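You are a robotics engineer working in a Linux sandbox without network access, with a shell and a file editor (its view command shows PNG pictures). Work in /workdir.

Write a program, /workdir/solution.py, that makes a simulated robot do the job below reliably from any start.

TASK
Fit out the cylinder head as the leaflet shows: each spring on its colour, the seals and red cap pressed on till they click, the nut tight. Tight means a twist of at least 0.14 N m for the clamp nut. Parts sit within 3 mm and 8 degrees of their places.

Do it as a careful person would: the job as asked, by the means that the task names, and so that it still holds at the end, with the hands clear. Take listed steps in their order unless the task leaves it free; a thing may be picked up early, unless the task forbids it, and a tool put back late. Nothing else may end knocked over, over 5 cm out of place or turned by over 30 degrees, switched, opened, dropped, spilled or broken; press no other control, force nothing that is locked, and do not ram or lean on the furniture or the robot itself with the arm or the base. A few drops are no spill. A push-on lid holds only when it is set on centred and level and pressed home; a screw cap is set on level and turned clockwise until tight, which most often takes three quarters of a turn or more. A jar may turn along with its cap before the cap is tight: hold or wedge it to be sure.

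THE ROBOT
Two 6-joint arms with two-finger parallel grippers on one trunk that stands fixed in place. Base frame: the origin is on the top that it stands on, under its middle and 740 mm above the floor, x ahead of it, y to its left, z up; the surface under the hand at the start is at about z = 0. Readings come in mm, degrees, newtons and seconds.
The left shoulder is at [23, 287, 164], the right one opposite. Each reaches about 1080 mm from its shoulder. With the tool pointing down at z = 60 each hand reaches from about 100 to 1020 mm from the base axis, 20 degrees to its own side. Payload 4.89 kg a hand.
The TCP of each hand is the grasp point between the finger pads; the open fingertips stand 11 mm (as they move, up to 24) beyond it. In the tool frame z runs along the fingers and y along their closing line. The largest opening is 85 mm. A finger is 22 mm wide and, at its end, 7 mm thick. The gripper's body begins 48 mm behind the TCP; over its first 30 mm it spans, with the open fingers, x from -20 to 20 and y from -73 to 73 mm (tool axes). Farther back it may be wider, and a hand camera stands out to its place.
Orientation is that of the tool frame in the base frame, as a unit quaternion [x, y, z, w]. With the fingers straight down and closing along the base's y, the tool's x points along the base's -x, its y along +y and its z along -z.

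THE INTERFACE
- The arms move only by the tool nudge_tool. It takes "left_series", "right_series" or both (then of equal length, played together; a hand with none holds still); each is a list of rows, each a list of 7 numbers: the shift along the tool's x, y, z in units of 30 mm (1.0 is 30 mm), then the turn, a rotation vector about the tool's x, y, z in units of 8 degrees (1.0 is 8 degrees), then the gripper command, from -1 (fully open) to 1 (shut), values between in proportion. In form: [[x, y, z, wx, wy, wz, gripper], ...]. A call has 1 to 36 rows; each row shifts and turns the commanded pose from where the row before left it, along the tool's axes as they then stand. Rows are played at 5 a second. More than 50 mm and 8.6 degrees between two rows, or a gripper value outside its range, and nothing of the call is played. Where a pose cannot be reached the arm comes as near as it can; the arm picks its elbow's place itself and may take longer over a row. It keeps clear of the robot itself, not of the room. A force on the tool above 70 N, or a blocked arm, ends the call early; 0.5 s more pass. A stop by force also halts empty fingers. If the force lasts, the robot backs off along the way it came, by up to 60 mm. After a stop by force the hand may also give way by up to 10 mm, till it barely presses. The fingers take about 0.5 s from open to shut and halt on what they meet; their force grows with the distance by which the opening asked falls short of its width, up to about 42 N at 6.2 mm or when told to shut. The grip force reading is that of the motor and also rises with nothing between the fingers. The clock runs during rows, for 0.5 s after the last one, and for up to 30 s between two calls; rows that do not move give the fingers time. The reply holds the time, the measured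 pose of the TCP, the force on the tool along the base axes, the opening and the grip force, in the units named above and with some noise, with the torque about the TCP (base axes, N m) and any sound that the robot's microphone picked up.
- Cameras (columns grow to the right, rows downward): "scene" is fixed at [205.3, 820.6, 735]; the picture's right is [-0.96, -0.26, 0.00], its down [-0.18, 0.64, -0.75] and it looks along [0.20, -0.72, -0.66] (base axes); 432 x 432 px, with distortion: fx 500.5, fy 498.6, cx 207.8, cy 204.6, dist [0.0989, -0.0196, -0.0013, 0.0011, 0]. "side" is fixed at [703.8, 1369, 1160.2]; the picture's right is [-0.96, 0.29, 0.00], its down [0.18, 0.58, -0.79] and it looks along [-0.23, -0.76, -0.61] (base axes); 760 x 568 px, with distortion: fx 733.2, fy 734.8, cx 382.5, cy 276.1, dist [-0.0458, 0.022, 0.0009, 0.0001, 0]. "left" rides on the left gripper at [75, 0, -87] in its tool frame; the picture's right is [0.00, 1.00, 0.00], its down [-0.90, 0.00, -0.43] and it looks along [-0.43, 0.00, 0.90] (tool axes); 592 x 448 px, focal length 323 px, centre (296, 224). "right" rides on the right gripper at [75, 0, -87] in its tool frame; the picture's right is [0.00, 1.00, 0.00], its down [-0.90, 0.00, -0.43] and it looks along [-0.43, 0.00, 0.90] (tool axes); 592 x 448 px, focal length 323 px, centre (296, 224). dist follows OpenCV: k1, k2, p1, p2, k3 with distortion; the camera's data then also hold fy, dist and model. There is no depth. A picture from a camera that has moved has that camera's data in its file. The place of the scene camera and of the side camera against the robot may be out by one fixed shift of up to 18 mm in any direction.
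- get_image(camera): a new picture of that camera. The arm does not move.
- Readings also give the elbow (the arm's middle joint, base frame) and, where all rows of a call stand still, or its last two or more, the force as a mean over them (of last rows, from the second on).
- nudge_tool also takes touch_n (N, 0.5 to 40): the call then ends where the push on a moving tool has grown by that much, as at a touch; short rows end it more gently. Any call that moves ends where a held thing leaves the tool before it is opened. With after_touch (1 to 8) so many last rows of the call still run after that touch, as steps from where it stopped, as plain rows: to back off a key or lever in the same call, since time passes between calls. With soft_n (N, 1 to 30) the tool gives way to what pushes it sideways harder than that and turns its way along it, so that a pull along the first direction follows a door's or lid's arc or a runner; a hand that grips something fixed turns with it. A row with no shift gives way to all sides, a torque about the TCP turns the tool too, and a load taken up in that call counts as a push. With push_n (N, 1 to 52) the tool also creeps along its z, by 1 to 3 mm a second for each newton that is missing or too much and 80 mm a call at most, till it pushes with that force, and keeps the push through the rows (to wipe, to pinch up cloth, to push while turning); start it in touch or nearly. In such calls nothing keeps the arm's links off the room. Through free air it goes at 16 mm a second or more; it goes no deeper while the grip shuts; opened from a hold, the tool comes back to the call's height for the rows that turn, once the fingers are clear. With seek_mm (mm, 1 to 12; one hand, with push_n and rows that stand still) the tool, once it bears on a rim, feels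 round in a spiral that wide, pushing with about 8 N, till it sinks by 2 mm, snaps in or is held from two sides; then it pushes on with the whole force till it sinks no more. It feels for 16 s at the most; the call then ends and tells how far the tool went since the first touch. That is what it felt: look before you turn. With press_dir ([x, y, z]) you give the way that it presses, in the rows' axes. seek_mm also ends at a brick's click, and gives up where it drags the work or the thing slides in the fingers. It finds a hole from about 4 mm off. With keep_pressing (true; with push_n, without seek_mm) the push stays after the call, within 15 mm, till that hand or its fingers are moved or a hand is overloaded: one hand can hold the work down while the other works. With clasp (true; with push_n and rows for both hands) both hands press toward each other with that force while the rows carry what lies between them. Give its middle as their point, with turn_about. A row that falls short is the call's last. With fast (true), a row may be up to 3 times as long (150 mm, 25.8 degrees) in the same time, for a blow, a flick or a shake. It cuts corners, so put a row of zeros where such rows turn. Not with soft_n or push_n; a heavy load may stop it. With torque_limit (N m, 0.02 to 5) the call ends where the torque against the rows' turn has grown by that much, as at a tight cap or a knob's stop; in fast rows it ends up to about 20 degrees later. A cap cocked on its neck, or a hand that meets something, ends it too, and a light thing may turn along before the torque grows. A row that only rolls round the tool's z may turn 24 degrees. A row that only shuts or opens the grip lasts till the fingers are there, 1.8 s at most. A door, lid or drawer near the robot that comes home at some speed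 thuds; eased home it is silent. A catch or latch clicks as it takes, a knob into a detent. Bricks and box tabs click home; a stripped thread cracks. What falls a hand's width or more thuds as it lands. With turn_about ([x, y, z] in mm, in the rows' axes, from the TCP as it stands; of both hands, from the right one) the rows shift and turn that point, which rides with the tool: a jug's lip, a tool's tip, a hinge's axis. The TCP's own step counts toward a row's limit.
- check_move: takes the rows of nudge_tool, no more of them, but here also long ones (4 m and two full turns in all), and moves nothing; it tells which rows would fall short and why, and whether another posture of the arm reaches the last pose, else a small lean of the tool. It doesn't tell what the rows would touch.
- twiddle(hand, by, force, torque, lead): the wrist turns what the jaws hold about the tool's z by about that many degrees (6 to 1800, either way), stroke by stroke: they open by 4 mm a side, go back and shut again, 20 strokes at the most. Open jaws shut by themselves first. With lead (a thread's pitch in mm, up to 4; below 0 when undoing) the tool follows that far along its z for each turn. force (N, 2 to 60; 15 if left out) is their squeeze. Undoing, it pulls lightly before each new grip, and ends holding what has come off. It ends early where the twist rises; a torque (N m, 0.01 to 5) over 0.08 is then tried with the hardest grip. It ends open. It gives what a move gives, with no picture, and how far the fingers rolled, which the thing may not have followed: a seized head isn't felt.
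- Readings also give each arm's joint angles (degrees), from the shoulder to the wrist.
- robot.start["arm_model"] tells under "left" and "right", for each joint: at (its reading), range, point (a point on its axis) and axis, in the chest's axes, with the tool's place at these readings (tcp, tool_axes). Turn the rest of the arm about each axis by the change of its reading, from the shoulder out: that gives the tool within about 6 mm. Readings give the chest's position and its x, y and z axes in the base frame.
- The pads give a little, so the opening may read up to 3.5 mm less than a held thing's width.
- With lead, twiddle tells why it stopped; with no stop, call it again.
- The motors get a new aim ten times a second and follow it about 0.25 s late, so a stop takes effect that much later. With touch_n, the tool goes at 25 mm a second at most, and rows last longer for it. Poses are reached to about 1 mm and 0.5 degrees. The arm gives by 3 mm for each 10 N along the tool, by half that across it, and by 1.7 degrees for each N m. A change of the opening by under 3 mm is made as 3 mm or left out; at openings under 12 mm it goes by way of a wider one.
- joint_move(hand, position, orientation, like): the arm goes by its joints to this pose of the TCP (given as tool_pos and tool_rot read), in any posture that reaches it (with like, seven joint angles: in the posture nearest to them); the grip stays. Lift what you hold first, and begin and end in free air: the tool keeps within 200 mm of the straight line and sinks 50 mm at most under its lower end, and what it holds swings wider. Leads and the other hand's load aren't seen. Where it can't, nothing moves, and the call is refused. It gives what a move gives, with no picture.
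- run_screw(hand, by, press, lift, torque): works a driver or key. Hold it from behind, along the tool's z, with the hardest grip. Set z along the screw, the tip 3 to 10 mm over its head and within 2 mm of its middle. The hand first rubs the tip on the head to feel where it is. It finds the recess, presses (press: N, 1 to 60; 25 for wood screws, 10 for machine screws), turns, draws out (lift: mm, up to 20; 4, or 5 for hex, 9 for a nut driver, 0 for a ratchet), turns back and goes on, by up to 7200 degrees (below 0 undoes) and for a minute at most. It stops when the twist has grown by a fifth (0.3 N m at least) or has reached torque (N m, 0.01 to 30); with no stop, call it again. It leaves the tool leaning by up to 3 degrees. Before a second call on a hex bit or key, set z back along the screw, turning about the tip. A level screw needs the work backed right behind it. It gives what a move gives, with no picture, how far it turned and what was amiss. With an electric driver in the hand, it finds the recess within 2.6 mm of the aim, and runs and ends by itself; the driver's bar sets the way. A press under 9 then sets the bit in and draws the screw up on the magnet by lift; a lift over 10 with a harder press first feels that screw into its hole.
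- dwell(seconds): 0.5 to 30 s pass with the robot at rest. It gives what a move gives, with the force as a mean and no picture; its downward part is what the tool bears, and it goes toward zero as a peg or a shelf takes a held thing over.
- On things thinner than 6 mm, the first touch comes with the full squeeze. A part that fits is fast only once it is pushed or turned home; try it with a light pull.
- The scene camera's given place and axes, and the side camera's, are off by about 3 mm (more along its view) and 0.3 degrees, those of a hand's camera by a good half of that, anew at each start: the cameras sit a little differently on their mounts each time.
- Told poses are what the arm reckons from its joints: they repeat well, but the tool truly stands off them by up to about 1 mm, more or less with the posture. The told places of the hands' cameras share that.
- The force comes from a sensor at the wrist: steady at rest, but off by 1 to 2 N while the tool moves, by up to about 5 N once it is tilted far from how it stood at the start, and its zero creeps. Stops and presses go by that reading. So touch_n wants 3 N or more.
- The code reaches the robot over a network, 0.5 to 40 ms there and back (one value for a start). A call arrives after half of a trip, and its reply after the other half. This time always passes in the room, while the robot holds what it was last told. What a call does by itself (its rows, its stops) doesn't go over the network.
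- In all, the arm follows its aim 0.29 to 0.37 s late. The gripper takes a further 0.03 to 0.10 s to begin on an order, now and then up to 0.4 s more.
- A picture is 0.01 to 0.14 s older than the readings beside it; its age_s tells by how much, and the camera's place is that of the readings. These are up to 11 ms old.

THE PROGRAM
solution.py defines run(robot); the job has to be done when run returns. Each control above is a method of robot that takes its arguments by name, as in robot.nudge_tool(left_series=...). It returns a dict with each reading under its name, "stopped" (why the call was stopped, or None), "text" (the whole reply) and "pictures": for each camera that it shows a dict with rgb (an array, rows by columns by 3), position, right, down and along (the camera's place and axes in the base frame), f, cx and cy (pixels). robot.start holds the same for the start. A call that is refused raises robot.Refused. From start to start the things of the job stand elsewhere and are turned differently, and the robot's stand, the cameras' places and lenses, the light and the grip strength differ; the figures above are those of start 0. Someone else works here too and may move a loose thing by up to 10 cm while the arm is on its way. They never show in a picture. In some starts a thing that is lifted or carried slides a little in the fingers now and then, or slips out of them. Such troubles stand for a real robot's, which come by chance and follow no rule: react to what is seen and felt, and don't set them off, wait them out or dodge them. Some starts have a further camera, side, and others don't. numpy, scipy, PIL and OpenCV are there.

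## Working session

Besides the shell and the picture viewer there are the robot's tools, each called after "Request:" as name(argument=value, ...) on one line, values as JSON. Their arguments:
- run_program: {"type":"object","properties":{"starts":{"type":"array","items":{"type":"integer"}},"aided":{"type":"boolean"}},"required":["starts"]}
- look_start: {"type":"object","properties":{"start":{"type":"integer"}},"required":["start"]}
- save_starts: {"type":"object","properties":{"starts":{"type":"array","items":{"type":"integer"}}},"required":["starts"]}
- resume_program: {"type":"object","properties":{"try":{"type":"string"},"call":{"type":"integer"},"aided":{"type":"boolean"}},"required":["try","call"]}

Start 0 reads:
t: 0.0
left_tool_pos: [542.1, 146.1, 327.9]
left_tool_rot: [0.0, 1.0, 0.0, 0.0]
left_wrist_force: [0.0, 0.0, 0.0]
left_ft_torque: [0.0, 0.0, 0.0]
left_opening: 85.3
left_grip_force: 0.1
left_joint angles: [15.6, 6.2, 0.0, 86.2, 92.4, 90.0, 15.6]
left_elbow: [103.0, 401.0, 587.0]
right_tool_pos: [568.6, -392.5, 284.3]
right_tool_rot: [0.0, 1.0, -0.001, 0.0]
right_wrist_force: [0.0, 0.0, 0.0]
right_ft_torque: [0.0, 0.0, 0.0]
right_opening: 85.3
right_grip_force: 0.1
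right_joint angles: [-12.1, 0.6, 0.0, 98.6, 99.2, 90.1, -12.1]
right_elbow: [65.9, -413.9, 588.9]
chest position: [-0.0, -0.1, 164.2]
chest axes: [[1.0, -0.0002, 0.0], [0.0002, 1.0, 0.0], [0.0, 0.0, 1.0]]
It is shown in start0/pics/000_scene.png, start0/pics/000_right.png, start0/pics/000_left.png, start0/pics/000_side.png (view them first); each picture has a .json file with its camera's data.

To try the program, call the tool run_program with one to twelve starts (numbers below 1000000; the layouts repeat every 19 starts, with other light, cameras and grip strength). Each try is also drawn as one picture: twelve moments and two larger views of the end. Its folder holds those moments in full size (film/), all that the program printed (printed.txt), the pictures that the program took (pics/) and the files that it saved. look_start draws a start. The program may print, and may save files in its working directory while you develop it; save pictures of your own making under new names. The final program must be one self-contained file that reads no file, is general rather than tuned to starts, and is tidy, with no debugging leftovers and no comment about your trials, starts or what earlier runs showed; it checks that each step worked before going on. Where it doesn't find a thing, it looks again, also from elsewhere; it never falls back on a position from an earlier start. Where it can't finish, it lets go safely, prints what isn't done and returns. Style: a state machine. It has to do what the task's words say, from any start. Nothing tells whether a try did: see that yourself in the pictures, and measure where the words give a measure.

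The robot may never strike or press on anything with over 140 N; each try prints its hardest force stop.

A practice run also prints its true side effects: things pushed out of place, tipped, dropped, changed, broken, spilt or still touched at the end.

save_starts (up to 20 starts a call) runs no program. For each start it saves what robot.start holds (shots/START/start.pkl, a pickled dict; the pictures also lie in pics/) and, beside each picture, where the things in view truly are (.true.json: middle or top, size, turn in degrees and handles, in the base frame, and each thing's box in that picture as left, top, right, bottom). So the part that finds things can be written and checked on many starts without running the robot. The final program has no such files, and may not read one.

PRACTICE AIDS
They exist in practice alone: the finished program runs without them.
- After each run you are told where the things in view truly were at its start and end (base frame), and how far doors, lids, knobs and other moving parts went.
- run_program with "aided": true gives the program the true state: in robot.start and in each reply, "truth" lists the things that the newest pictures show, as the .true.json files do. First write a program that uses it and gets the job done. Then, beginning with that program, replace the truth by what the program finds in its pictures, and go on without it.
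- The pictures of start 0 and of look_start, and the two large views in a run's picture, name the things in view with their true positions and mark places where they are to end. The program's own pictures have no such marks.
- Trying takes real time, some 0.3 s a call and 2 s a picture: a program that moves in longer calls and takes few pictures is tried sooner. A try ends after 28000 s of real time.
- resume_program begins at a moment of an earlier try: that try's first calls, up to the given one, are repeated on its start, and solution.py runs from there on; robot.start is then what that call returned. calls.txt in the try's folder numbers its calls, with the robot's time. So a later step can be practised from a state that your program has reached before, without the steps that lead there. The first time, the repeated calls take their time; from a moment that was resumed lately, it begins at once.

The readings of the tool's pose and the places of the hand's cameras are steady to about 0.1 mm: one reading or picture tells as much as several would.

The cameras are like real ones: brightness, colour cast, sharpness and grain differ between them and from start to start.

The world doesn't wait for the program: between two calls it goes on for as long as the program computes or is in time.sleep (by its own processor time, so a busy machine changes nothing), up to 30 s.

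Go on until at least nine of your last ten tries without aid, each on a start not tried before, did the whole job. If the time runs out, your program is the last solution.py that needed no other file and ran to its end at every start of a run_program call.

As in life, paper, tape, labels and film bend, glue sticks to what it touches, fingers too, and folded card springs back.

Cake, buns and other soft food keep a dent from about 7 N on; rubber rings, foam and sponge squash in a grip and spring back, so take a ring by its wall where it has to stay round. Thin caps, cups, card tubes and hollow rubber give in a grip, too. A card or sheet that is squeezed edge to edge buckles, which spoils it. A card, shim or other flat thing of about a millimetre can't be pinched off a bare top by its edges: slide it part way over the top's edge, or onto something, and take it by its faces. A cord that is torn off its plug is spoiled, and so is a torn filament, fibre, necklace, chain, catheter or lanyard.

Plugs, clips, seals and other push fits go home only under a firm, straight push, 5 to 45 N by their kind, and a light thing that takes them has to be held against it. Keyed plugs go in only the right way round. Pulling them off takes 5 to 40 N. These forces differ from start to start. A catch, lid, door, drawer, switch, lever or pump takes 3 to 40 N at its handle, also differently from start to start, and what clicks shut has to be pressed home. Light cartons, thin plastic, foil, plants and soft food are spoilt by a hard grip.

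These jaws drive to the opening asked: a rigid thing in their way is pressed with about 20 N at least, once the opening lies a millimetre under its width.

```bash
cd /workdir; ls -laR . | head -60; cat start0/pics/*.json | head -150; nproc; free -g; python3 -c "import numpy, scipy, cv2, PIL; print(numpy.__version__, scipy.__version__, cv2.__version__, PIL.__version__)"; python3 --version
```

```text
.:
total 16
drwxr-xr-x  4 agent agent 4096 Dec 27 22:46 .
drwxr-xr-x 22 root  root  4096 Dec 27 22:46 ..
drwxr-xr-x  2 agent agent 4096 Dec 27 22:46 pics
drwxr-xr-x  3 agent agent 4096 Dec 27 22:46 start0

./pics:
total 8
drwxr-xr-x 2 agent agent 4096 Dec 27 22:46 .
drwxr-xr-x 4 agent agent 4096 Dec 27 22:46 ..

./start0:
total 12
drwxr-xr-x 3 agent agent 4096 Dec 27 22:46 .
drwxr-xr-x 4 agent agent 4096 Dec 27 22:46 ..
drwxr-xr-x 2 agent agent 4096 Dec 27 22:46 pics

./start0/pics:
total 1548
drwxr-xr-x 2 agent agent   4096 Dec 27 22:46 .
drwxr-xr-x 3 agent agent   4096 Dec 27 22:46 ..
-rw-r--r-- 1 agent agent    193 Jan  1  1970 000_left.json
-rw-r--r-- 1 agent agent 346683 Jan  1  1970 000_left.png
-rw-r--r-- 1 agent agent    194 Jan  1  1970 000_right.json
-rw-r--r-- 1 agent agent 272491 Jan  1  1970 000_right.png
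-rw-r--r-- 1 agent agent    275 Jan  1  1970 000_scene.json
-rw-r--r-- 1 agent agent 325248 Jan  1  1970 000_scene.png
-rw-r--r-- 1 agent agent    272 Jan  1  1970 000_side.json
-rw-r--r-- 1 agent agent 606754 Jan  1  1970 000_side.png
{"position": [467.3, 146.5, 415.7], "right": [0.0036, 1.0, -0.0005], "down": [0.9027, -0.0031, 0.4302], "along": [0.4302, -0.002, -0.9027], "f": 322.8, "cx": 296.0, "cy": 224.0, "age_s": 0.032}{"position": [494.4, -392.5, 372.2], "right": [0.0031, 1.0, -0.001], "down": [0.9026, -0.0024, 0.4306], "along": [0.4306, -0.0022, -0.9025], "f": 322.8, "cx": 296.0, "cy": 224.0, "age_s": 0.025}{"position": [205.3, 820.6, 735.0], "right": [-0.9645, -0.2642, 0.0], "down": [-0.1752, 0.6396, -0.7484], "along": [0.1978, -0.7218, -0.6632], "f": 500.5, "cx": 207.8, "cy": 204.6, "fy": 498.6, "dist": [0.0989, -0.0196, -0.0013, 0.0011, 0], "model": "radial", "age_s": 0.032}{"position": [703.8, 1369.0, 1160.2], "right": [-0.9556, 0.2946, 0.0], "down": [0.1789, 0.5803, -0.7945], "along": [-0.234, -0.7593, -0.6072], "f": 733.2, "cx": 382.5, "cy": 276.1, "fy": 734.8, "dist": [-0.0458, 0.022, 0.0009, 0.0001, 0], "model": "radial", "age_s": 0.04}2
               total        used        free      shared  buff/cache   available
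Mem:               3           0           3           0           0           3
Swap:              0           0           0
2.3.5 1.16.1 4.12.0 12.3.0
Python 3.13.15
```

View /workdir/start0/pics/000_scene.png

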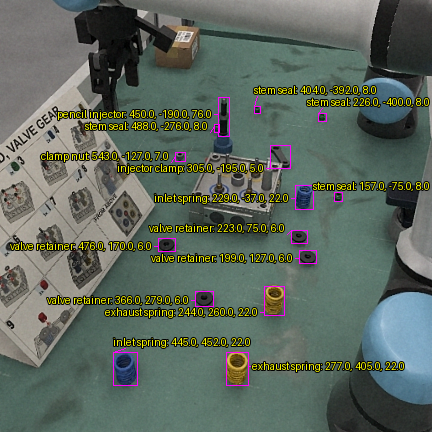

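View /workdir/start0/pics/000_right.png

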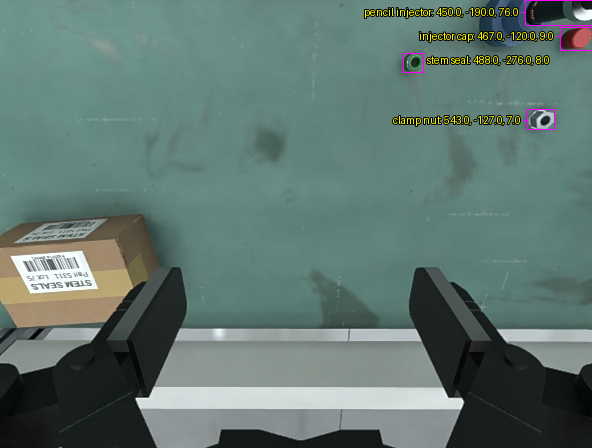

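View /workdir/start0/pics/000_left.png

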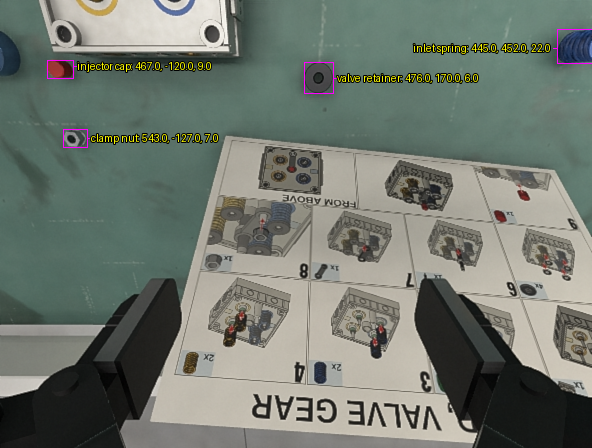

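View /workdir/start0/pics/000_side.png

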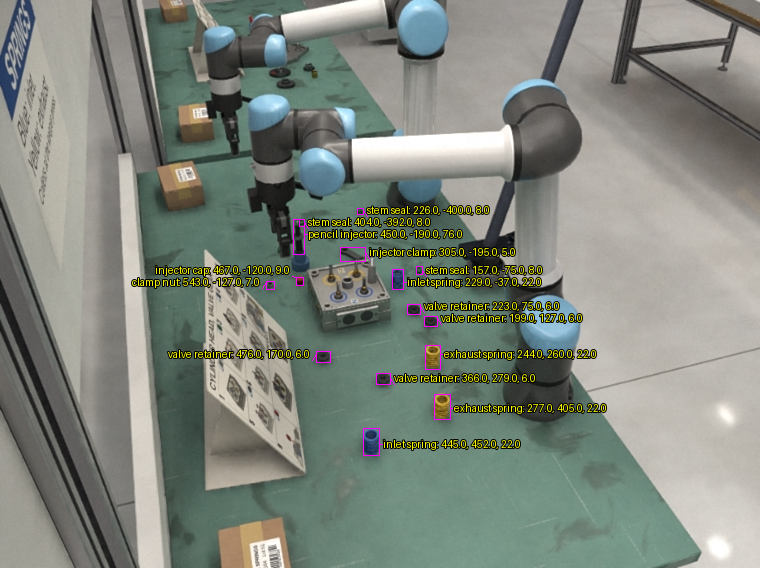

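Request:
save_starts(starts=[0,1,2,3,4,5,6,7,8,9,10,11,12,13,14,15,16,17,18])

```text
shots/0: start.pkl, pics/000_scene.true.json, pics/000_right.true.json, pics/000_left.true.json, pics/000_side.true.json
shots/1: start.pkl, pics/000_scene.true.json, pics/000_right.true.json, pics/000_left.true.json, pics/000_side.true.json
shots/2: start.pkl, pics/000_scene.true.json, pics/000_right.true.json, pics/000_left.true.json, pics/000_side.true.json
shots/3: start.pkl, pics/000_scene.true.json, pics/000_right.true.json, pics/000_left.true.json, pics/000_side.true.json
shots/4: start.pkl, pics/000_scene.true.json, pics/000_right.true.json, pics/000_left.true.json, pics/000_side.true.json
shots/5: start.pkl, pics/000_scene.true.json, pics/000_right.true.json, pics/000_left.true.json, pics/000_side.true.json
shots/6: start.pkl, pics/000_scene.true.json, pics/000_right.true.json, pics/000_left.true.json, pics/000_side.true.json
shots/7: start.pkl, pics/000_scene.true.json, pics/000_right.true.json, pics/000_left.true.json, pics/000_side.true.json
shots/8: start.pkl, pics/000_scene.true.json, pics/000_right.true.json, pics/000_left.true.json, pics/000_side.true.json
shots/9: start.pkl, pics/000_scene.true.json, pics/000_right.true.json, pics/000_left.true.json, pics/000_side.true.json
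shots/10: start.pkl, pics/000_scene.true.json, pics/000_right.true.json, pics/000_left.true.json, pics/000_side.true.json
shots/11: start.pkl, pics/000_scene.true.json, pics/000_right.true.json, pics/000_left.true.json, pics/000_side.true.json
shots/12: start.pkl, pics/000_scene.true.json, pics/000_right.true.json, pics/000_left.true.json, pics/000_side.true.json
shots/13: start.pkl, pics/000_scene.true.json, pics/000_right.true.json, pics/000_left.true.json, pics/000_side.true.json
shots/14: start.pkl, pics/000_scene.true.json, pics/000_right.true.json, pics/000_left.true.json, pics/000_side.true.json
shots/15: start.pkl, pics/000_scene.true.json, pics/000_right.true.json, pics/000_left.true.json, pics/000_side.true.json
shots/16: start.pkl, pics/000_scene.true.json, pics/000_right.true.json, pics/000_left.true.json, pics/000_side.true.json
shots/17: start.pkl, pics/000_scene.true.json, pics/000_right.true.json, pics/000_left.true.json, pics/000_side.true.json
shots/18: start.pkl, pics/000_scene.true.json, pics/000_right.true.json, pics/000_left.true.json, pics/000_side.true.json
```

Request:
look_start(start=1)

```text
t: 0.0
left_tool_pos: [532.3, 177.5, 344.2]
left_tool_rot: [0.0, 1.0, 0.0, 0.0]
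left_wrist_force: [0.0, 0.0, 0.0]
left_ft_torque: [0.0, 0.0, 0.0]
left_opening: 85.1
left_grip_force: 0.1
left_joint angles: [12.6, 3.0, 0.0, 87.4, 90.3, 90.0, 12.6]
left_elbow: [79.9, 407.9, 588.0]
right_tool_pos: [614.0, -426.0, 356.4]
right_tool_rot: [0.0, 1.0, 0.0, 0.0]
right_wrist_force: [0.0, 0.0, 0.0]
right_ft_torque: [0.0, 0.0, 0.0]
right_opening: 85.1
right_grip_force: 0.1
right_joint angles: [-14.6, 6.2, 0.0, 82.1, 88.3, 90.0, -14.6]
right_elbow: [106.0, -425.0, 587.0]
chest position: [-0.1, 0.1, 163.8]
chest axes: [[1.0, 0.0, 0.0], [0.0, 1.0, 0.0], [0.0, 0.0, 1.0]]
pictures: runs/002_start1/pics/000_scene.png, runs/002_start1/pics/000_right.png, runs/002_start1/pics/000_left.png, runs/002_start1/pics/000_side.png
```

```bash
cd /workdir; cat shots/0/pics/000_side.true.json; echo; python3 -c "
import pickle
s=pickle.load(open('shots/0/start.pkl','rb'))
for k,v in s.items():
    if k=='pictures':
        for c,p in v.items(): print(c,{a:(b if a!='rgb' else b.shape) for a,b in p.items()})
    else: print(k,':',v)
"; ls shots/*/pics | head -40
```

```text
{"time_s": 0.0, "things": [{"name": "inlet spring", "centre": [229.0, -37.0, 22.0], "size": [31.0, 31.0, 44.0], "yaw": -68.0, "tilt": 0, "foot_top_z": [0.0, 44.0], "box": [392, 269, 403, 289]}, {"name": "valve retainer", "centre": [476.0, 170.0, 6.0], "size": [32.0, 32.0, 11.0], "yaw": -164.0, "tilt": 0, "foot_top_z": [0.0, 11.0], "box": [316, 351, 330, 362]}, {"name": "inlet spring", "centre": [445.0, 452.0, 22.0], "size": [31.0, 31.0, 44.0], "yaw": -93.0, "tilt": 0, "foot_top_z": [0.0, 44.0], "box": [363, 428, 379, 455]}, {"name": "valve retainer", "centre": [199.0, 127.0, 6.0], "size": [32.0, 32.0, 11.0], "yaw": 91.0, "tilt": 0, "foot_top_z": [0.0, 11.0], "box": [424, 316, 437, 326]}, {"name": "exhaust spring",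 "centre": [244.0, 260.0, 22.0], "size": [31.0, 31.0, 44.0], "yaw": 145.0, "tilt": 0, "foot_top_z": [0.0, 44.0], "box": [425, 345, 440, 369]}, {"name": "valve retainer", "centre": [223.0, 75.0, 6.0], "size": [32.0, 32.0, 11.0], "yaw": 156.0, "tilt": 0, "foot_top_z": [0.0, 11.0], "box": [407, 304, 420, 314]}, {"name": "exhaust spring", "centre": [277.0, 405.0, 22.0], "size": [31.0, 31.0, 44.0], "yaw": -110.0, "tilt": 0, "foot_top_z": [0.0, 44.0], "box": [434, 394, 450, 419]}, {"name": "valve retainer", "centre": [366.0, 279.0, 6.0], "size": [32.0, 32.0, 11.0], "yaw": 25.0, "tilt": 0, "foot_top_z": [0.0, 11.0], "box": [376, 373, 390, 384]}, {"name": "pencil injector", "centre": [450.0, -190.0, 76.0], "size": [26.0, 26.0, 144.0], "yaw": -90.0, "tilt": 0, "foot_top_z": [4.0, 148.0], "box": [293, 219, 304, 254]}, {"name": "injector clamp", "centre": [305.0, -195.0, 5.0], "size": [26.0, 86.0, 10.0], "yaw": -149.0, "tilt": 0, "foot_top_z": [0.0, 10.0], "box": [340, 247, 365, 261]}, {"name": "stem seal", "centre": [488.0, -276.0, 8.0], "size": [17.0, 16.0, 15.0], "yaw": -37.0, "tilt": 0, "foot_top_z": [0.0, 15.0]}, {"name": "stem seal", "centre": [157.0, -75.0, 8.0], "size": [17.0, 16.0, 15.0], "yaw": 38.0, "tilt": 0, "foot_top_z": [0.0, 15.0], "box": [416, 266, 422, 274]}, {"name": "stem seal", "centre": [226.0, -400.0, 8.0], "size": [17.0, 16.0, 15.0], "yaw": 121.0, "tilt": 0, "foot_top_z": [0.0, 15.0], "box": [357, 208, 363, 214]}, {"name": "stem seal", "centre": [404.0, -392.0, 8.0], "size": [17.0, 16.0, 15.0], "yaw": -156.0, "tilt": 0, "foot_top_z": [0.0, 15.0], "box": [299, 219, 304, 226]}, {"name": "clamp nut", "centre": [543.0, -127.0, 7.0], "size": [21.0, 21.0, 13.0], "yaw": 173.0, "tilt": 0, "foot_top_z": [0.0, 13.0], "box": [266, 281, 274, 289]}, {"name": "injector cap",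 "centre": [467.0, -120.0, 9.0], "size": [18.0, 18.0, 17.0], "yaw": 103.0, "tilt": 0, "foot_top_z": [0.0, 17.0], "box": [296, 277, 303, 285]}]}
stopped : None
text : t: 0.0
left_tool_pos: [542.1, 146.1, 327.9]
left_tool_rot: [0.0, 1.0, 0.0, 0.0]
left_wrist_force: [0.0, 0.0, 0.0]
left_ft_torque: [0.0, 0.0, 0.0]
left_opening: 85.3
left_grip_force: 0.1
left_joint angles: [15.6, 6.2, 0.0, 86.2, 92.4, 90.0, 15.6]
left_elbow: [103.0, 401.0, 587.0]
right_tool_pos: [568.6, -392.5, 284.3]
right_tool_rot: [0.0, 1.0, -0.001, 0.0]
right_wrist_force: [0.0, 0.0, 0.0]
right_ft_torque: [0.0, 0.0, 0.0]
right_opening: 85.3
right_grip_force: 0.1
right_joint angles: [-12.1, 0.6, 0.0, 98.6, 99.2, 90.1, -12.1]
right_elbow: [65.9, -413.9, 588.9]
chest position: [-0.0, -0.1, 164.2]
chest axes: [[1.0, -0.0002, 0.0], [0.0002, 1.0, 0.0], [0.0, 0.0, 1.0]]
t : 0.0
left_tool_pos : [542.1, 146.1, 327.9]
left_tool_rot : [0.0, 1.0, 0.0, 0.0]
left_wrist_force : [0.0, 0.0, 0.0]
left_ft_torque : [0.0, 0.0, 0.0]
left_opening : 85.3
left_grip_force : 0.1
left_joint angles : [15.6, 6.2, 0.0, 86.2, 92.4, 90.0, 15.6]
left_elbow : [103.0, 401.0, 587.0]
right_tool_pos : [568.6, -392.5, 284.3]
right_tool_rot : [0.0, 1.0, -0.001, 0.0]
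right_wrist_force : [0.0, 0.0, 0.0]
right_ft_torque : [0.0, 0.0, 0.0]
right_opening : 85.3
right_grip_force : 0.1
right_joint angles : [-12.1, 0.6, 0.0, 98.6, 99.2, 90.1, -12.1]
right_elbow : [65.9, -413.9, 588.9]
chest position : [-0.0, -0.1, 164.2]
chest axes : [[1.0, -0.0002, 0.0], [0.0002, 1.0, 0.0], [0.0, 0.0, 1.0]]
scene {'position': array([205.3, 820.6, 735. ]), 'right': array([-0.9645, -0.2642,  0.    ]), 'down': array([-0.1752,  0.6396, -0.7484]), 'along': array([ 0.1978, -0.7218, -0.6632]), 'f': 500.5, 'cx': 207.8, 'cy': 204.6, 'fy': 498.6, 'dist': array([ 0.0989, -0.0196, -0.0013,  0.0011,  0.    ]), 'model': 'radial', 'age_s': 0.032, 'rgb': (432, 432, 3)}
right {'position': array([ 494.4, -392.5,  372.2]), 'right': array([ 0.0031,  1.    , -0.001 ]), 'down': array([ 0.9026, -0.0024,  0.4306]), 'along': array([ 0.4306, -0.0022, -0.9025]), 'f': 322.8, 'cx': 296.0, 'cy': 224.0, 'age_s': 0.025, 'rgb': (448, 592, 3)}
left {'position': array([467.3, 146.5, 415.7]), 'right': array([ 3.6e-03,  1.0e+00, -5.0e-04]), 'down': array([ 0.9027, -0.0031,  0.4302]), 'along': array([ 0.4302, -0.002 , -0.9027]), 'f': 322.8, 'cx': 296.0, 'cy': 224.0, 'age_s': 0.032, 'rgb': (448, 592, 3)}
side {'position': array([ 703.8, 1369. , 1160.2]), 'right': array([-0.9556,  0.2946,  0.    ]), 'down': array([ 0.1789,  0.5803, -0.7945]), 'along': array([-0.234 , -0.7593, -0.6072]), 'f': 733.2, 'cx': 382.5, 'cy': 276.1, 'fy': 734.8, 'dist': array([-0.0458,  0.022 ,  0.0009,  0.0001,  0.    ]), 'model': 'radial', 'age_s': 0.04, 'rgb': (568, 760, 3)}
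arm_model : {'left': {'at': [15.59, 6.24, 0.0, 86.2, 92.44, 89.97, 15.58], 'range': [[-170.0, 170.0], [-95.0, 112.0], [0.0, 0.0], [2.0, 164.0], [-66.0, 273.0], [-170.0, 170.0], [-175.0, 175.0]], 'point': [[60.0, 420.0, 0.0], [22.9, 287.1, 0.0], [22.9, 287.1, 0.0], [102.6, 400.9, 422.5], [479.8, 295.6, 405.8], [445.7, 173.3, 405.8], [542.0, 146.3, 305.8]], 'axis': [[0.0, 0.0, -1.0], [0.2687, 0.9632, 0.0], [0.0, 0.0, 0.0], [0.2687, 0.9632, 0.0], [-0.2687, -0.9632, 0.0], [0.9632, -0.2687, 0.0001], [0.0001, 0.0006, 1.0]], 'slides': [False, False, False, False, False, False, False], 'tcp': [542.0, 146.3, 163.8], 'tool_axes': [[-1.0, 0.0002, 0.0001], [0.0002, 1.0, -0.0006], [-0.0001, -0.0006, -1.0]]}, 'right': {'at': [-12.12, 0.59, 0.0, 98.6, 99.23, 90.06, -12.14], 'range': [[-170.0, 170.0], [-95.0, 112.0], [0.0, 0.0], [2.0, 164.0], [-66.0, 273.0], [-170.0, 170.0], [-175.0, 175.0]], 'point': [[60.0, -420.0, 0.0], [89.0, -285.1, 0.0], [89.0, -285.1, 0.0], [65.7, -414.1, 425.0], [444.1, -495.3, 362.4], [470.7, -371.1, 362.4], [568.6, -392.3, 262.5]], 'axis': [[0.0, 0.0, 1.0], [0.2099, 0.9777, 0.0], [0.0, 0.0, 0.0], [0.2099, 0.9777, 0.0], [-0.2099, -0.9777, 0.0], [-0.9777, 0.2099, -0.0008], [0.0006, -0.0012, -1.0]], 'slides': [False, False, False, False, False, False, False], 'tcp': [568.7, -392.4, 120.5], 'tool_axes': [[-1.0, -0.0004, -0.0006], [-0.0004, 1.0, -0.0012], [0.0006, -0.0012, -1.0]]}}
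shots/0/pics:
000_left.json
000_left.png
000_left.true.json
000_right.json
000_right.png
000_right.true.json
000_scene.json
000_scene.png
000_scene.true.json
000_side.json
000_side.png
000_side.true.json

shots/1/pics:
000_left.json
000_left.png
000_left.true.json
000_right.json
000_right.png
000_right.true.json
000_scene.json
000_scene.png
000_scene.true.json
000_side.json
000_side.png
000_side.true.json

shots/10/pics:
000_left.json
000_left.png
000_left.true.json
000_right.json
000_right.png
000_right.true.json
000_scene.json
000_scene.png
000_scene.true.json
000_side.json
000_side.png
```

View /workdir/runs/002_start1/pics/000_side.png

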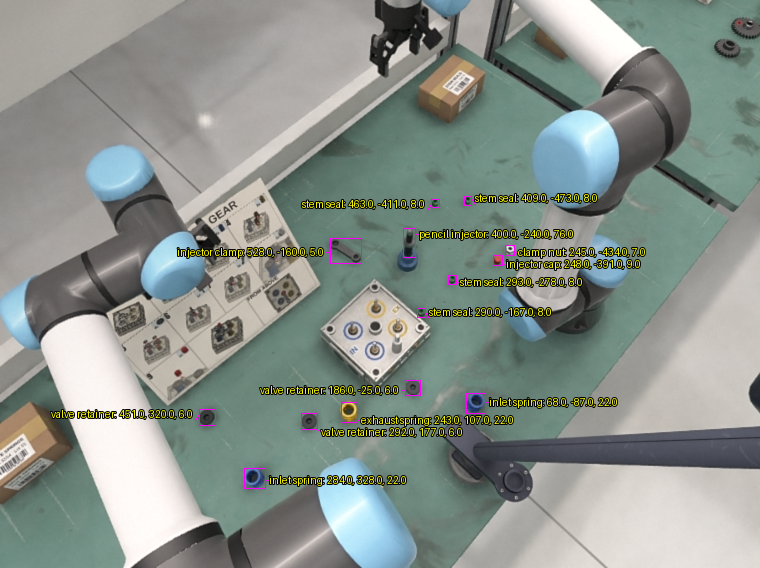

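```bash
cd /workdir; mkdir -p dev; cat > dev/lay.py <<'E'
import json,glob,pickle,numpy as np,cv2
for s in range(19):
    st=pickle.load(open(f'shots/{s}/start.pkl','rb'))
    th={}
    for f in glob.glob(f'shots/{s}/pics/*.true.json'):
        for t in json.load(open(f))['things']:
            th[(t['name'],tuple(t['centre']))]=t
    print('---',s,list(st['pictures']),st['left_tool_pos'],st['right_tool_pos'],st['chest position'], len(th))
    names=sorted(set(k[0] for k in th))
    for n in names:
        L=[t for k,t in th.items() if k[0]==n]
        print('  ',n,L[0]['size'],[ (int(t['centre'][0]),int(t['centre'][1]),int(t['foot_top_z'][0])) +((t['tilt'],) if t['tilt'] else ()) for t in L])
ims=[cv2.imread(f'shots/{s}/pics/000_scene.png') for s in range(19)]
print([i.shape for i in ims])
ims=[cv2.resize(i,(432,432)) for i in ims]+[np.zeros((432,432,3),np.uint8)]
cv2.imwrite('dev/scenes.png',np.vstack([np.hstack(ims[i*5:i*5+5]) for i in range(4)]))
E
python3 dev/lay.py
```

```text
--- 0 ['scene', 'right', 'left', 'side'] [542.1, 146.1, 327.9] [568.6, -392.5, 284.3] [-0.0, -0.1, 164.2] 16
   clamp nut [21.0, 21.0, 13.0] [(543, -127, 0)]
   exhaust spring [31.0, 31.0, 44.0] [(244, 260, 0), (277, 405, 0)]
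   injector cap [18.0, 18.0, 17.0] [(467, -120, 0)]
   injector clamp [26.0, 86.0, 10.0] [(305, -195, 0)]
   inlet spring [31.0, 31.0, 44.0] [(229, -37, 0), (445, 452, 0)]
   pencil injector [26.0, 26.0, 144.0] [(450, -190, 4)]
   stem seal [17.0, 16.0, 15.0] [(488, -276, 0), (157, -75, 0), (226, -400, 0), (404, -392, 0)]
   valve retainer [32.0, 32.0, 11.0] [(476, 170, 0), (199, 127, 0), (223, 75, 0), (366, 279, 0)]
--- 1 ['scene', 'right', 'left', 'side'] [532.3, 177.5, 344.2] [614.0, -426.0, 356.4] [-0.1, 0.1, 163.8] 16
   clamp nut [21.0, 21.0, 13.0] [(245, -434, 0)]
   exhaust spring [31.0, 31.0, 44.0] [(243, 107, 0), (101, 177, 0)]
   injector cap [18.0, 18.0, 17.0] [(248, -391, 0)]
   injector clamp [26.0, 86.0, 10.0] [(528, -160, 0)]
   inlet spring [31.0, 31.0, 44.0] [(68, -87, 0), (284, 328, 0)]
   pencil injector [26.0, 26.0, 144.0] [(400, -240, 4)]
   stem seal [17.0, 16.0, 15.0] [(463, -411, 0), (409, -473, 0), (290, -167, 0), (293, -278, 0)]
   valve retainer [32.0, 32.0, 11.0] [(186, -25, 0), (316, 461, 0), (451, 320, 0), (292, 177, 0)]
--- 2 ['scene', 'right', 'left', 'side'] [517.4, 216.8, 355.2] [602.2, -316.3, 323.7] [0.0, -0.1, 163.9] 16
   clamp nut [21.0, 21.0, 13.0] [(347, -288, 0)]
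   exhaust spring [31.0, 31.0, 44.0] [(324, 116, 0), (345, 274, 0)]
   injector cap [18.0, 18.0, 17.0] [(110, -168, 0)]
   injector clamp [26.0, 86.0, 10.0] [(440, -453, 0)]
   inlet spring [31.0, 31.0, 44.0] [(253, 203, 0), (160, 8, 0)]
   pencil injector [26.0, 26.0, 144.0] [(400, -240, 4)]
   stem seal [17.0, 16.0, 15.0] [(253, -234, 0), (290, -175, 0), (567, -192, 0), (275, -326, 0)]
   valve retainer [32.0, 32.0, 11.0] [(345, 182, 0), (281, 397, 0), (144, 76, 0), (139, 220, 0)]
--- 3 ['scene', 'right', 'left', 'side'] [557.4, 258.5, 323.4] [548.8, -119.5, 300.9] [0.0, 0.1, 164.2] 16
   clamp nut [21.0, 21.0, 13.0] [(402, -270, 0)]
   exhaust spring [31.0, 31.0, 44.0] [(532, 284, 0), (192, 193, 0)]
   injector cap [18.0, 18.0, 17.0] [(501, -102, 0)]
   injector clamp [26.0, 86.0, 10.0] [(234, -372, 0)]
   inlet spring [31.0, 31.0, 44.0] [(423, 134, 0), (178, 1, 0)]
   pencil injector [26.0, 26.0, 144.0] [(450, -190, 4)]
   stem seal [17.0, 16.0, 15.0] [(237, -110, 0), (279, -143, 0), (548, 29, 0), (482, -58, 0)]
   valve retainer [32.0, 32.0, 11.0] [(558, -94, 0), (417, 389, 0), (236, 362, 0), (490, 187, 0)]
--- 4 ['scene', 'right', 'left', 'side'] [525.8, 195.9, 338.2] [625.9, -276.5, 303.9] [0.0, -0.0, 164.2] 16
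   clamp nut [21.0, 21.0, 13.0] [(507, -262, 0)]
   exhaust spring [31.0, 31.0, 44.0] [(358, 286, 0), (529, 345, 0)]
   injector cap [18.0, 18.0, 17.0] [(137, -186, 0)]
   injector clamp [26.0, 86.0, 10.0] [(162, -57, 0)]
   inlet spring [31.0, 31.0, 44.0] [(281, 176, 0), (497, 169, 0)]
   pencil injector [26.0, 26.0, 144.0] [(450, -290, 4)]
   stem seal [17.0, 16.0, 15.0] [(402, -232, 0), (328, -398, 0), (190, -261, 0), (563, -311, 0)]
   valve retainer [32.0, 32.0, 11.0] [(505, -51, 0), (467, 30, 0), (394, 128, 0), (285, 241, 0)]
--- 5 ['scene', 'right', 'left', 'side'] [566.8, 203.6, 262.5] [550.6, -273.5, 325.0] [-0.2, 0.1, 164.1] 16
   clamp nut [21.0, 21.0, 13.0] [(294, -318, 0)]
   exhaust spring [31.0, 31.0, 44.0] [(289, 267, 0), (456, 191, 0)]
   injector cap [18.0, 18.0, 17.0] [(253, -292, 0)]
   injector clamp [26.0, 86.0, 10.0] [(173, 36, 0)]
   inlet spring [31.0, 31.0, 44.0] [(308, 405, 0), (330, 106, 0)]
   pencil injector [26.0, 26.0, 144.0] [(400, -240, 4)]
   stem seal [17.0, 16.0, 15.0] [(219, 76, 0), (171, -219, 0), (110, -287, 0), (191, -375, 0)]
   valve retainer [32.0, 32.0, 11.0] [(182, 343, 0), (451, -47, 0), (464, 41, 0), (435, 363, 0)]
--- 6 ['scene', 'right', 'left', 'side'] [550.7, 106.9, 286.2] [577.5, -391.8, 294.3] [-0.1, -0.2, 164.2] 16
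   clamp nut [21.0, 21.0, 13.0] [(476, -231, 0)]
   exhaust spring [31.0, 31.0, 44.0] [(486, 226, 0), (417, 39, 0)]
   injector cap [18.0, 18.0, 17.0] [(408, -265, 0)]
   injector clamp [26.0, 86.0, 10.0] [(272, -311, 0)]
   inlet spring [31.0, 31.0, 44.0] [(522, 37, 0), (352, 63, 0)]
   pencil injector [26.0, 26.0, 144.0] [(450, -290, 4)]
   stem seal [17.0, 16.0, 15.0] [(256, -427, 0), (311, -244, 0), (517, -18, 0), (376, -347, 0)]
   valve retainer [32.0, 32.0, 11.0] [(311, 228, 0), (484, 126, 0), (403, 154, 0), (244, 177, 0)]
--- 7 ['scene', 'right', 'left', 'side'] [505.2, 243.9, 350.4] [599.7, -205.6, 303.5] [0.1, 0.0, 163.9] 16
   clamp nut [21.0, 21.0, 13.0] [(337, -270, 0)]
   exhaust spring [31.0, 31.0, 44.0] [(373, 145, 0), (301, 197, 0)]
   injector cap [18.0, 18.0, 17.0] [(400, -132, 0)]
   injector clamp [26.0, 86.0, 10.0] [(573, -130, 0)]
   inlet spring [31.0, 31.0, 44.0] [(244, 302, 0), (346, 371, 0)]
   pencil injector [26.0, 26.0, 144.0] [(450, -190, 4)]
   stem seal [17.0, 16.0, 15.0] [(277, -245, 0), (155, -370, 0), (487, -369, 0), (357, -199, 0)]
   valve retainer [32.0, 32.0, 11.0] [(264, -144, 0), (347, 437, 0), (371, 288, 0), (499, 230, 0)]
--- 8 ['scene', 'right', 'left', 'side'] [648.8, 414.2, 310.5] [532.7, -175.9, 269.8] [-0.1, -0.0, 164.1] 16
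   clamp nut [21.0, 21.0, 13.0] [(261, -173, 0)]
   exhaust spring [31.0, 31.0, 44.0] [(403, 191, 0), (279, 270, 0)]
   injector cap [18.0, 18.0, 17.0] [(448, -375, 0)]
   injector clamp [26.0, 86.0, 10.0] [(546, -152, 0)]
   inlet spring [31.0, 31.0, 44.0] [(305, 416, 0), (167, 222, 0)]
   pencil injector [26.0, 26.0, 144.0] [(450, -140, 4)]
   stem seal [17.0, 16.0, 15.0] [(442, -208, 0), (315, -113, 0), (358, -302, 0), (227, -304, 0)]
   valve retainer [32.0, 32.0, 11.0] [(185, -121, 0), (462, 370, 0), (320, 177, 0), (387, 247, 0)]
--- 9 ['scene', 'right', 'left', 'side'] [538.5, 155.6, 269.2] [635.1, -416.5, 306.3] [-0.1, -0.1, 164.0] 16
   clamp nut [21.0, 21.0, 13.0] [(480, -390, 0)]
   exhaust spring [31.0, 31.0, 44.0] [(238, 192, 0), (210, 308, 0)]
   injector cap [18.0, 18.0, 17.0] [(223, -83, 0)]
   injector clamp [26.0, 86.0, 10.0] [(519, -2, 0)]
   inlet spring [31.0, 31.0, 44.0] [(488, -231, 0), (280, 65, 0)]
   pencil injector [26.0, 26.0, 144.0] [(450, -290, 4)]
   stem seal [17.0, 16.0, 15.0] [(297, -439, 0), (509, -308, 0), (194, -175, 0), (545, -330, 0)]
   valve retainer [32.0, 32.0, 11.0] [(533, 254, 0), (514, -161, 0), (328, 136, 0), (467, 170, 0)]
--- 10 ['scene', 'right', 'left', 'side'] [639.3, 99.8, 268.9] [538.7, -485.2, 340.1] [-0.0, 0.1, 164.0] 16
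   clamp nut [21.0, 21.0, 13.0] [(256, -160, 0)]
   exhaust spring [31.0, 31.0, 44.0] [(324, 187, 0), (126, -48, 0)]
   injector cap [18.0, 18.0, 17.0] [(520, -332, 0)]
   injector clamp [26.0, 86.0, 10.0] [(286, -289, 0)]
   inlet spring [31.0, 31.0, 44.0] [(333, 68, 0), (469, 35, 0)]
   pencil injector [26.0, 26.0, 144.0] [(450, -290, 4)]
   stem seal [17.0, 16.0, 15.0] [(402, -232, 0), (391, -503, 0), (168, -257, 0), (445, -451, 0)]
   valve retainer [32.0, 32.0, 11.0] [(394, 274, 0), (342, 378, 0), (398, 31, 0), (211, 245, 0)]
--- 11 ['scene', 'right', 'left', 'side'] [457.7, 323.8, 367.0] [551.8, -101.0, 293.1] [-0.0, 0.2, 163.9] 16
   clamp nut [21.0, 21.0, 13.0] [(545, -234, 0)]
   exhaust spring [31.0, 31.0, 44.0] [(238, 472, 0), (363, 486, 0)]
   injector cap [18.0, 18.0, 17.0] [(229, -415, 0)]
   injector clamp [26.0, 86.0, 10.0] [(322, -119, 0)]
   inlet spring [31.0, 31.0, 44.0] [(352, 171, 0), (204, 237, 0)]
   pencil injector [26.0, 26.0, 144.0] [(450, -190, 4)]
   stem seal [17.0, 16.0, 15.0] [(237, -332, 0), (350, -214, 0), (196, -102, 0), (444, -130, 0)]
   valve retainer [32.0, 32.0, 11.0] [(419, 427, 0), (341, 339, 0), (316, 246, 0), (424, 262, 0)]
--- 12 ['scene', 'right', 'left', 'side'] [549.1, 116.9, 301.5] [515.9, -311.0, 298.9] [0.2, -0.2, 163.9] 16
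   clamp nut [21.0, 21.0, 13.0] [(215, -178, 0)]
   exhaust spring [31.0, 31.0, 44.0] [(404, 81, 0), (387, 421, 0)]
   injector cap [18.0, 18.0, 17.0] [(221, -237, 0)]
   injector clamp [26.0, 86.0, 10.0] [(522, -292, 0)]
   inlet spring [31.0, 31.0, 44.0] [(507, 145, 0), (208, 202, 0)]
   pencil injector [26.0, 26.0, 144.0] [(450, -290, 4)]
   stem seal [17.0, 16.0, 15.0] [(324, -218, 0), (322, -455, 0), (254, -338, 0), (314, -371, 0)]
   valve retainer [32.0, 32.0, 11.0] [(280, 209, 0), (159, 65, 0), (505, 8, 0), (243, 45, 0)]
--- 13 ['scene', 'right', 'left', 'side'] [498.6, 346.4, 328.8] [546.6, -127.3, 346.3] [-0.0, 0.1, 163.9] 16
   clamp nut [21.0, 21.0, 13.0] [(192, -232, 0)]
   exhaust spring [31.0, 31.0, 44.0] [(421, 143, 0), (283, 262, 0)]
   injector cap [18.0, 18.0, 17.0] [(415, -89, 0)]
   injector clamp [26.0, 86.0, 10.0] [(315, -310, 0)]
   inlet spring [31.0, 31.0, 44.0] [(242, 179, 0), (117, -26, 0)]
   pencil injector [26.0, 26.0, 144.0] [(350, -190, 4)]
   stem seal [17.0, 16.0, 15.0] [(270, -407, 0), (69, -120, 0), (121, -108, 0), (178, -310, 0)]
   valve retainer [32.0, 32.0, 11.0] [(66, 115, 0), (334, 335, 0), (355, 189, 0), (462, 414, 0)]
--- 14 ['scene', 'right', 'left', 'side'] [560.7, -8.1, 327.1] [443.8, -404.8, 273.5] [0.2, -0.1, 164.0] 16
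   clamp nut [21.0, 21.0, 13.0] [(323, -275, 0)]
   exhaust spring [31.0, 31.0, 44.0] [(499, 166, 0), (316, 404, 0)]
   injector cap [18.0, 18.0, 17.0] [(303, -472, 0)]
   injector clamp [26.0, 86.0, 10.0] [(501, -342, 0)]
   inlet spring [31.0, 31.0, 44.0] [(454, -233, 0), (175, 59, 0)]
   pencil injector [26.0, 26.0, 144.0] [(400, -290, 4)]
   stem seal [17.0, 16.0, 15.0] [(264, -235, 0), (371, -465, 0), (251, -336, 0), (379, -361, 0)]
   valve retainer [32.0, 32.0, 11.0] [(403, 284, 0), (226, 214, 0), (326, 169, 0), (92, 79, 0)]
--- 15 ['scene', 'right', 'left', 'side'] [588.9, 276.6, 286.8] [507.9, -238.5, 343.8] [-0.1, -0.0, 164.3] 16
   clamp nut [21.0, 21.0, 13.0] [(377, -270, 0)]
   exhaust spring [31.0, 31.0, 44.0] [(193, -71, 0), (364, 184, 0)]
   injector cap [18.0, 18.0, 17.0] [(186, -226, 0)]
   injector clamp [26.0, 86.0, 10.0] [(560, -58, 0)]
   inlet spring [31.0, 31.0, 44.0] [(424, 143, 0), (120, 237, 0)]
   pencil injector [26.0, 26.0, 144.0] [(450, -190, 4)]
   stem seal [17.0, 16.0, 15.0] [(449, -392, 0), (399, -406, 0), (428, -255, 0), (261, -112, 0)]
   valve retainer [32.0, 32.0, 11.0] [(193, 22, 0), (460, 246, 0), (195, 344, 0), (204, 151, 0)]
--- 16 ['scene', 'right', 'left', 'side'] [602.0, 221.0, 266.9] [595.9, -366.3, 294.9] [-0.1, -0.0, 164.1] 16
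   clamp nut [21.0, 21.0, 13.0] [(418, -144, 0)]
   exhaust spring [31.0, 31.0, 44.0] [(152, 226, 0), (445, 228, 0)]
   injector cap [18.0, 18.0, 17.0] [(439, -294, 0)]
   injector clamp [26.0, 86.0, 10.0] [(196, -406, 0)]
   inlet spring [31.0, 31.0, 44.0] [(375, 339, 0), (267, 259, 0)]
   pencil injector [26.0, 26.0, 144.0] [(450, -190, 4)]
   stem seal [17.0, 16.0, 15.0] [(502, -107, 0), (215, -61, 0), (560, -150, 0), (215, -251, 0)]
   valve retainer [32.0, 32.0, 11.0] [(251, 193, 0), (169, 121, 0), (227, 79, 0), (542, 164, 0)]
--- 17 ['scene', 'right', 'left', 'side'] [524.4, 199.8, 353.0] [602.5, -173.5, 307.2] [0.0, -0.0, 163.9] 16
   clamp nut [21.0, 21.0, 13.0] [(88, -39, 0)]
   exhaust spring [31.0, 31.0, 44.0] [(72, 292, 0), (328, 257, 0)]
   injector cap [18.0, 18.0, 17.0] [(426, -360, 0)]
   injector clamp [26.0, 86.0, 10.0] [(532, -190, 0)]
   inlet spring [31.0, 31.0, 44.0] [(356, 138, 0), (257, 295, 0)]
   pencil injector [26.0, 26.0, 144.0] [(350, -190, 4)]
   stem seal [17.0, 16.0, 15.0] [(133, -107, 0), (314, -336, 0), (270, -209, 0), (438, -93, 0)]
   valve retainer [32.0, 32.0, 11.0] [(191, 298, 0), (227, 435, 0), (295, 363, 0), (230, 151, 0)]
--- 18 ['scene', 'right', 'left', 'side'] [622.5, 304.5, 280.4] [544.7, -133.6, 264.3] [-0.1, 0.0, 164.0] 15
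   clamp nut [21.0, 21.0, 13.0] [(308, -37, 0)]
   exhaust spring [31.0, 31.0, 44.0] [(229, 270, 0)]
   injector cap [18.0, 18.0, 17.0] [(129, -219, 0)]
   injector clamp [26.0, 86.0, 10.0] [(340, -255, 0)]
   inlet spring [31.0, 31.0, 44.0] [(172, 142, 0), (297, 168, 0)]
   leaflet [420.0, 193.0, 265.0] [(492, 168, 0)]
   pencil injector [26.0, 26.0, 144.0] [(250, -190, 4)]
   stem seal [17.0, 16.0, 15.0] [(295, -455, 0), (303, -115, 0), (313, -187, 0)]
   valve retainer [32.0, 32.0, 11.0] [(252, -131, 0), (309, 341, 0), (295, 223, 0), (58, 142, 0)]
[(432, 432, 3), (432, 432, 3), (432, 432, 3), (432, 432, 3), (432, 432, 3), (432, 432, 3), (432, 432, 3), (432, 432, 3), (432, 432, 3), (432, 432, 3), (432, 432, 3), (432, 432, 3), (432, 432, 3), (432, 432, 3), (432, 432, 3), (432, 432, 3), (432, 432, 3), (432, 432, 3), (432, 432, 3)]
```

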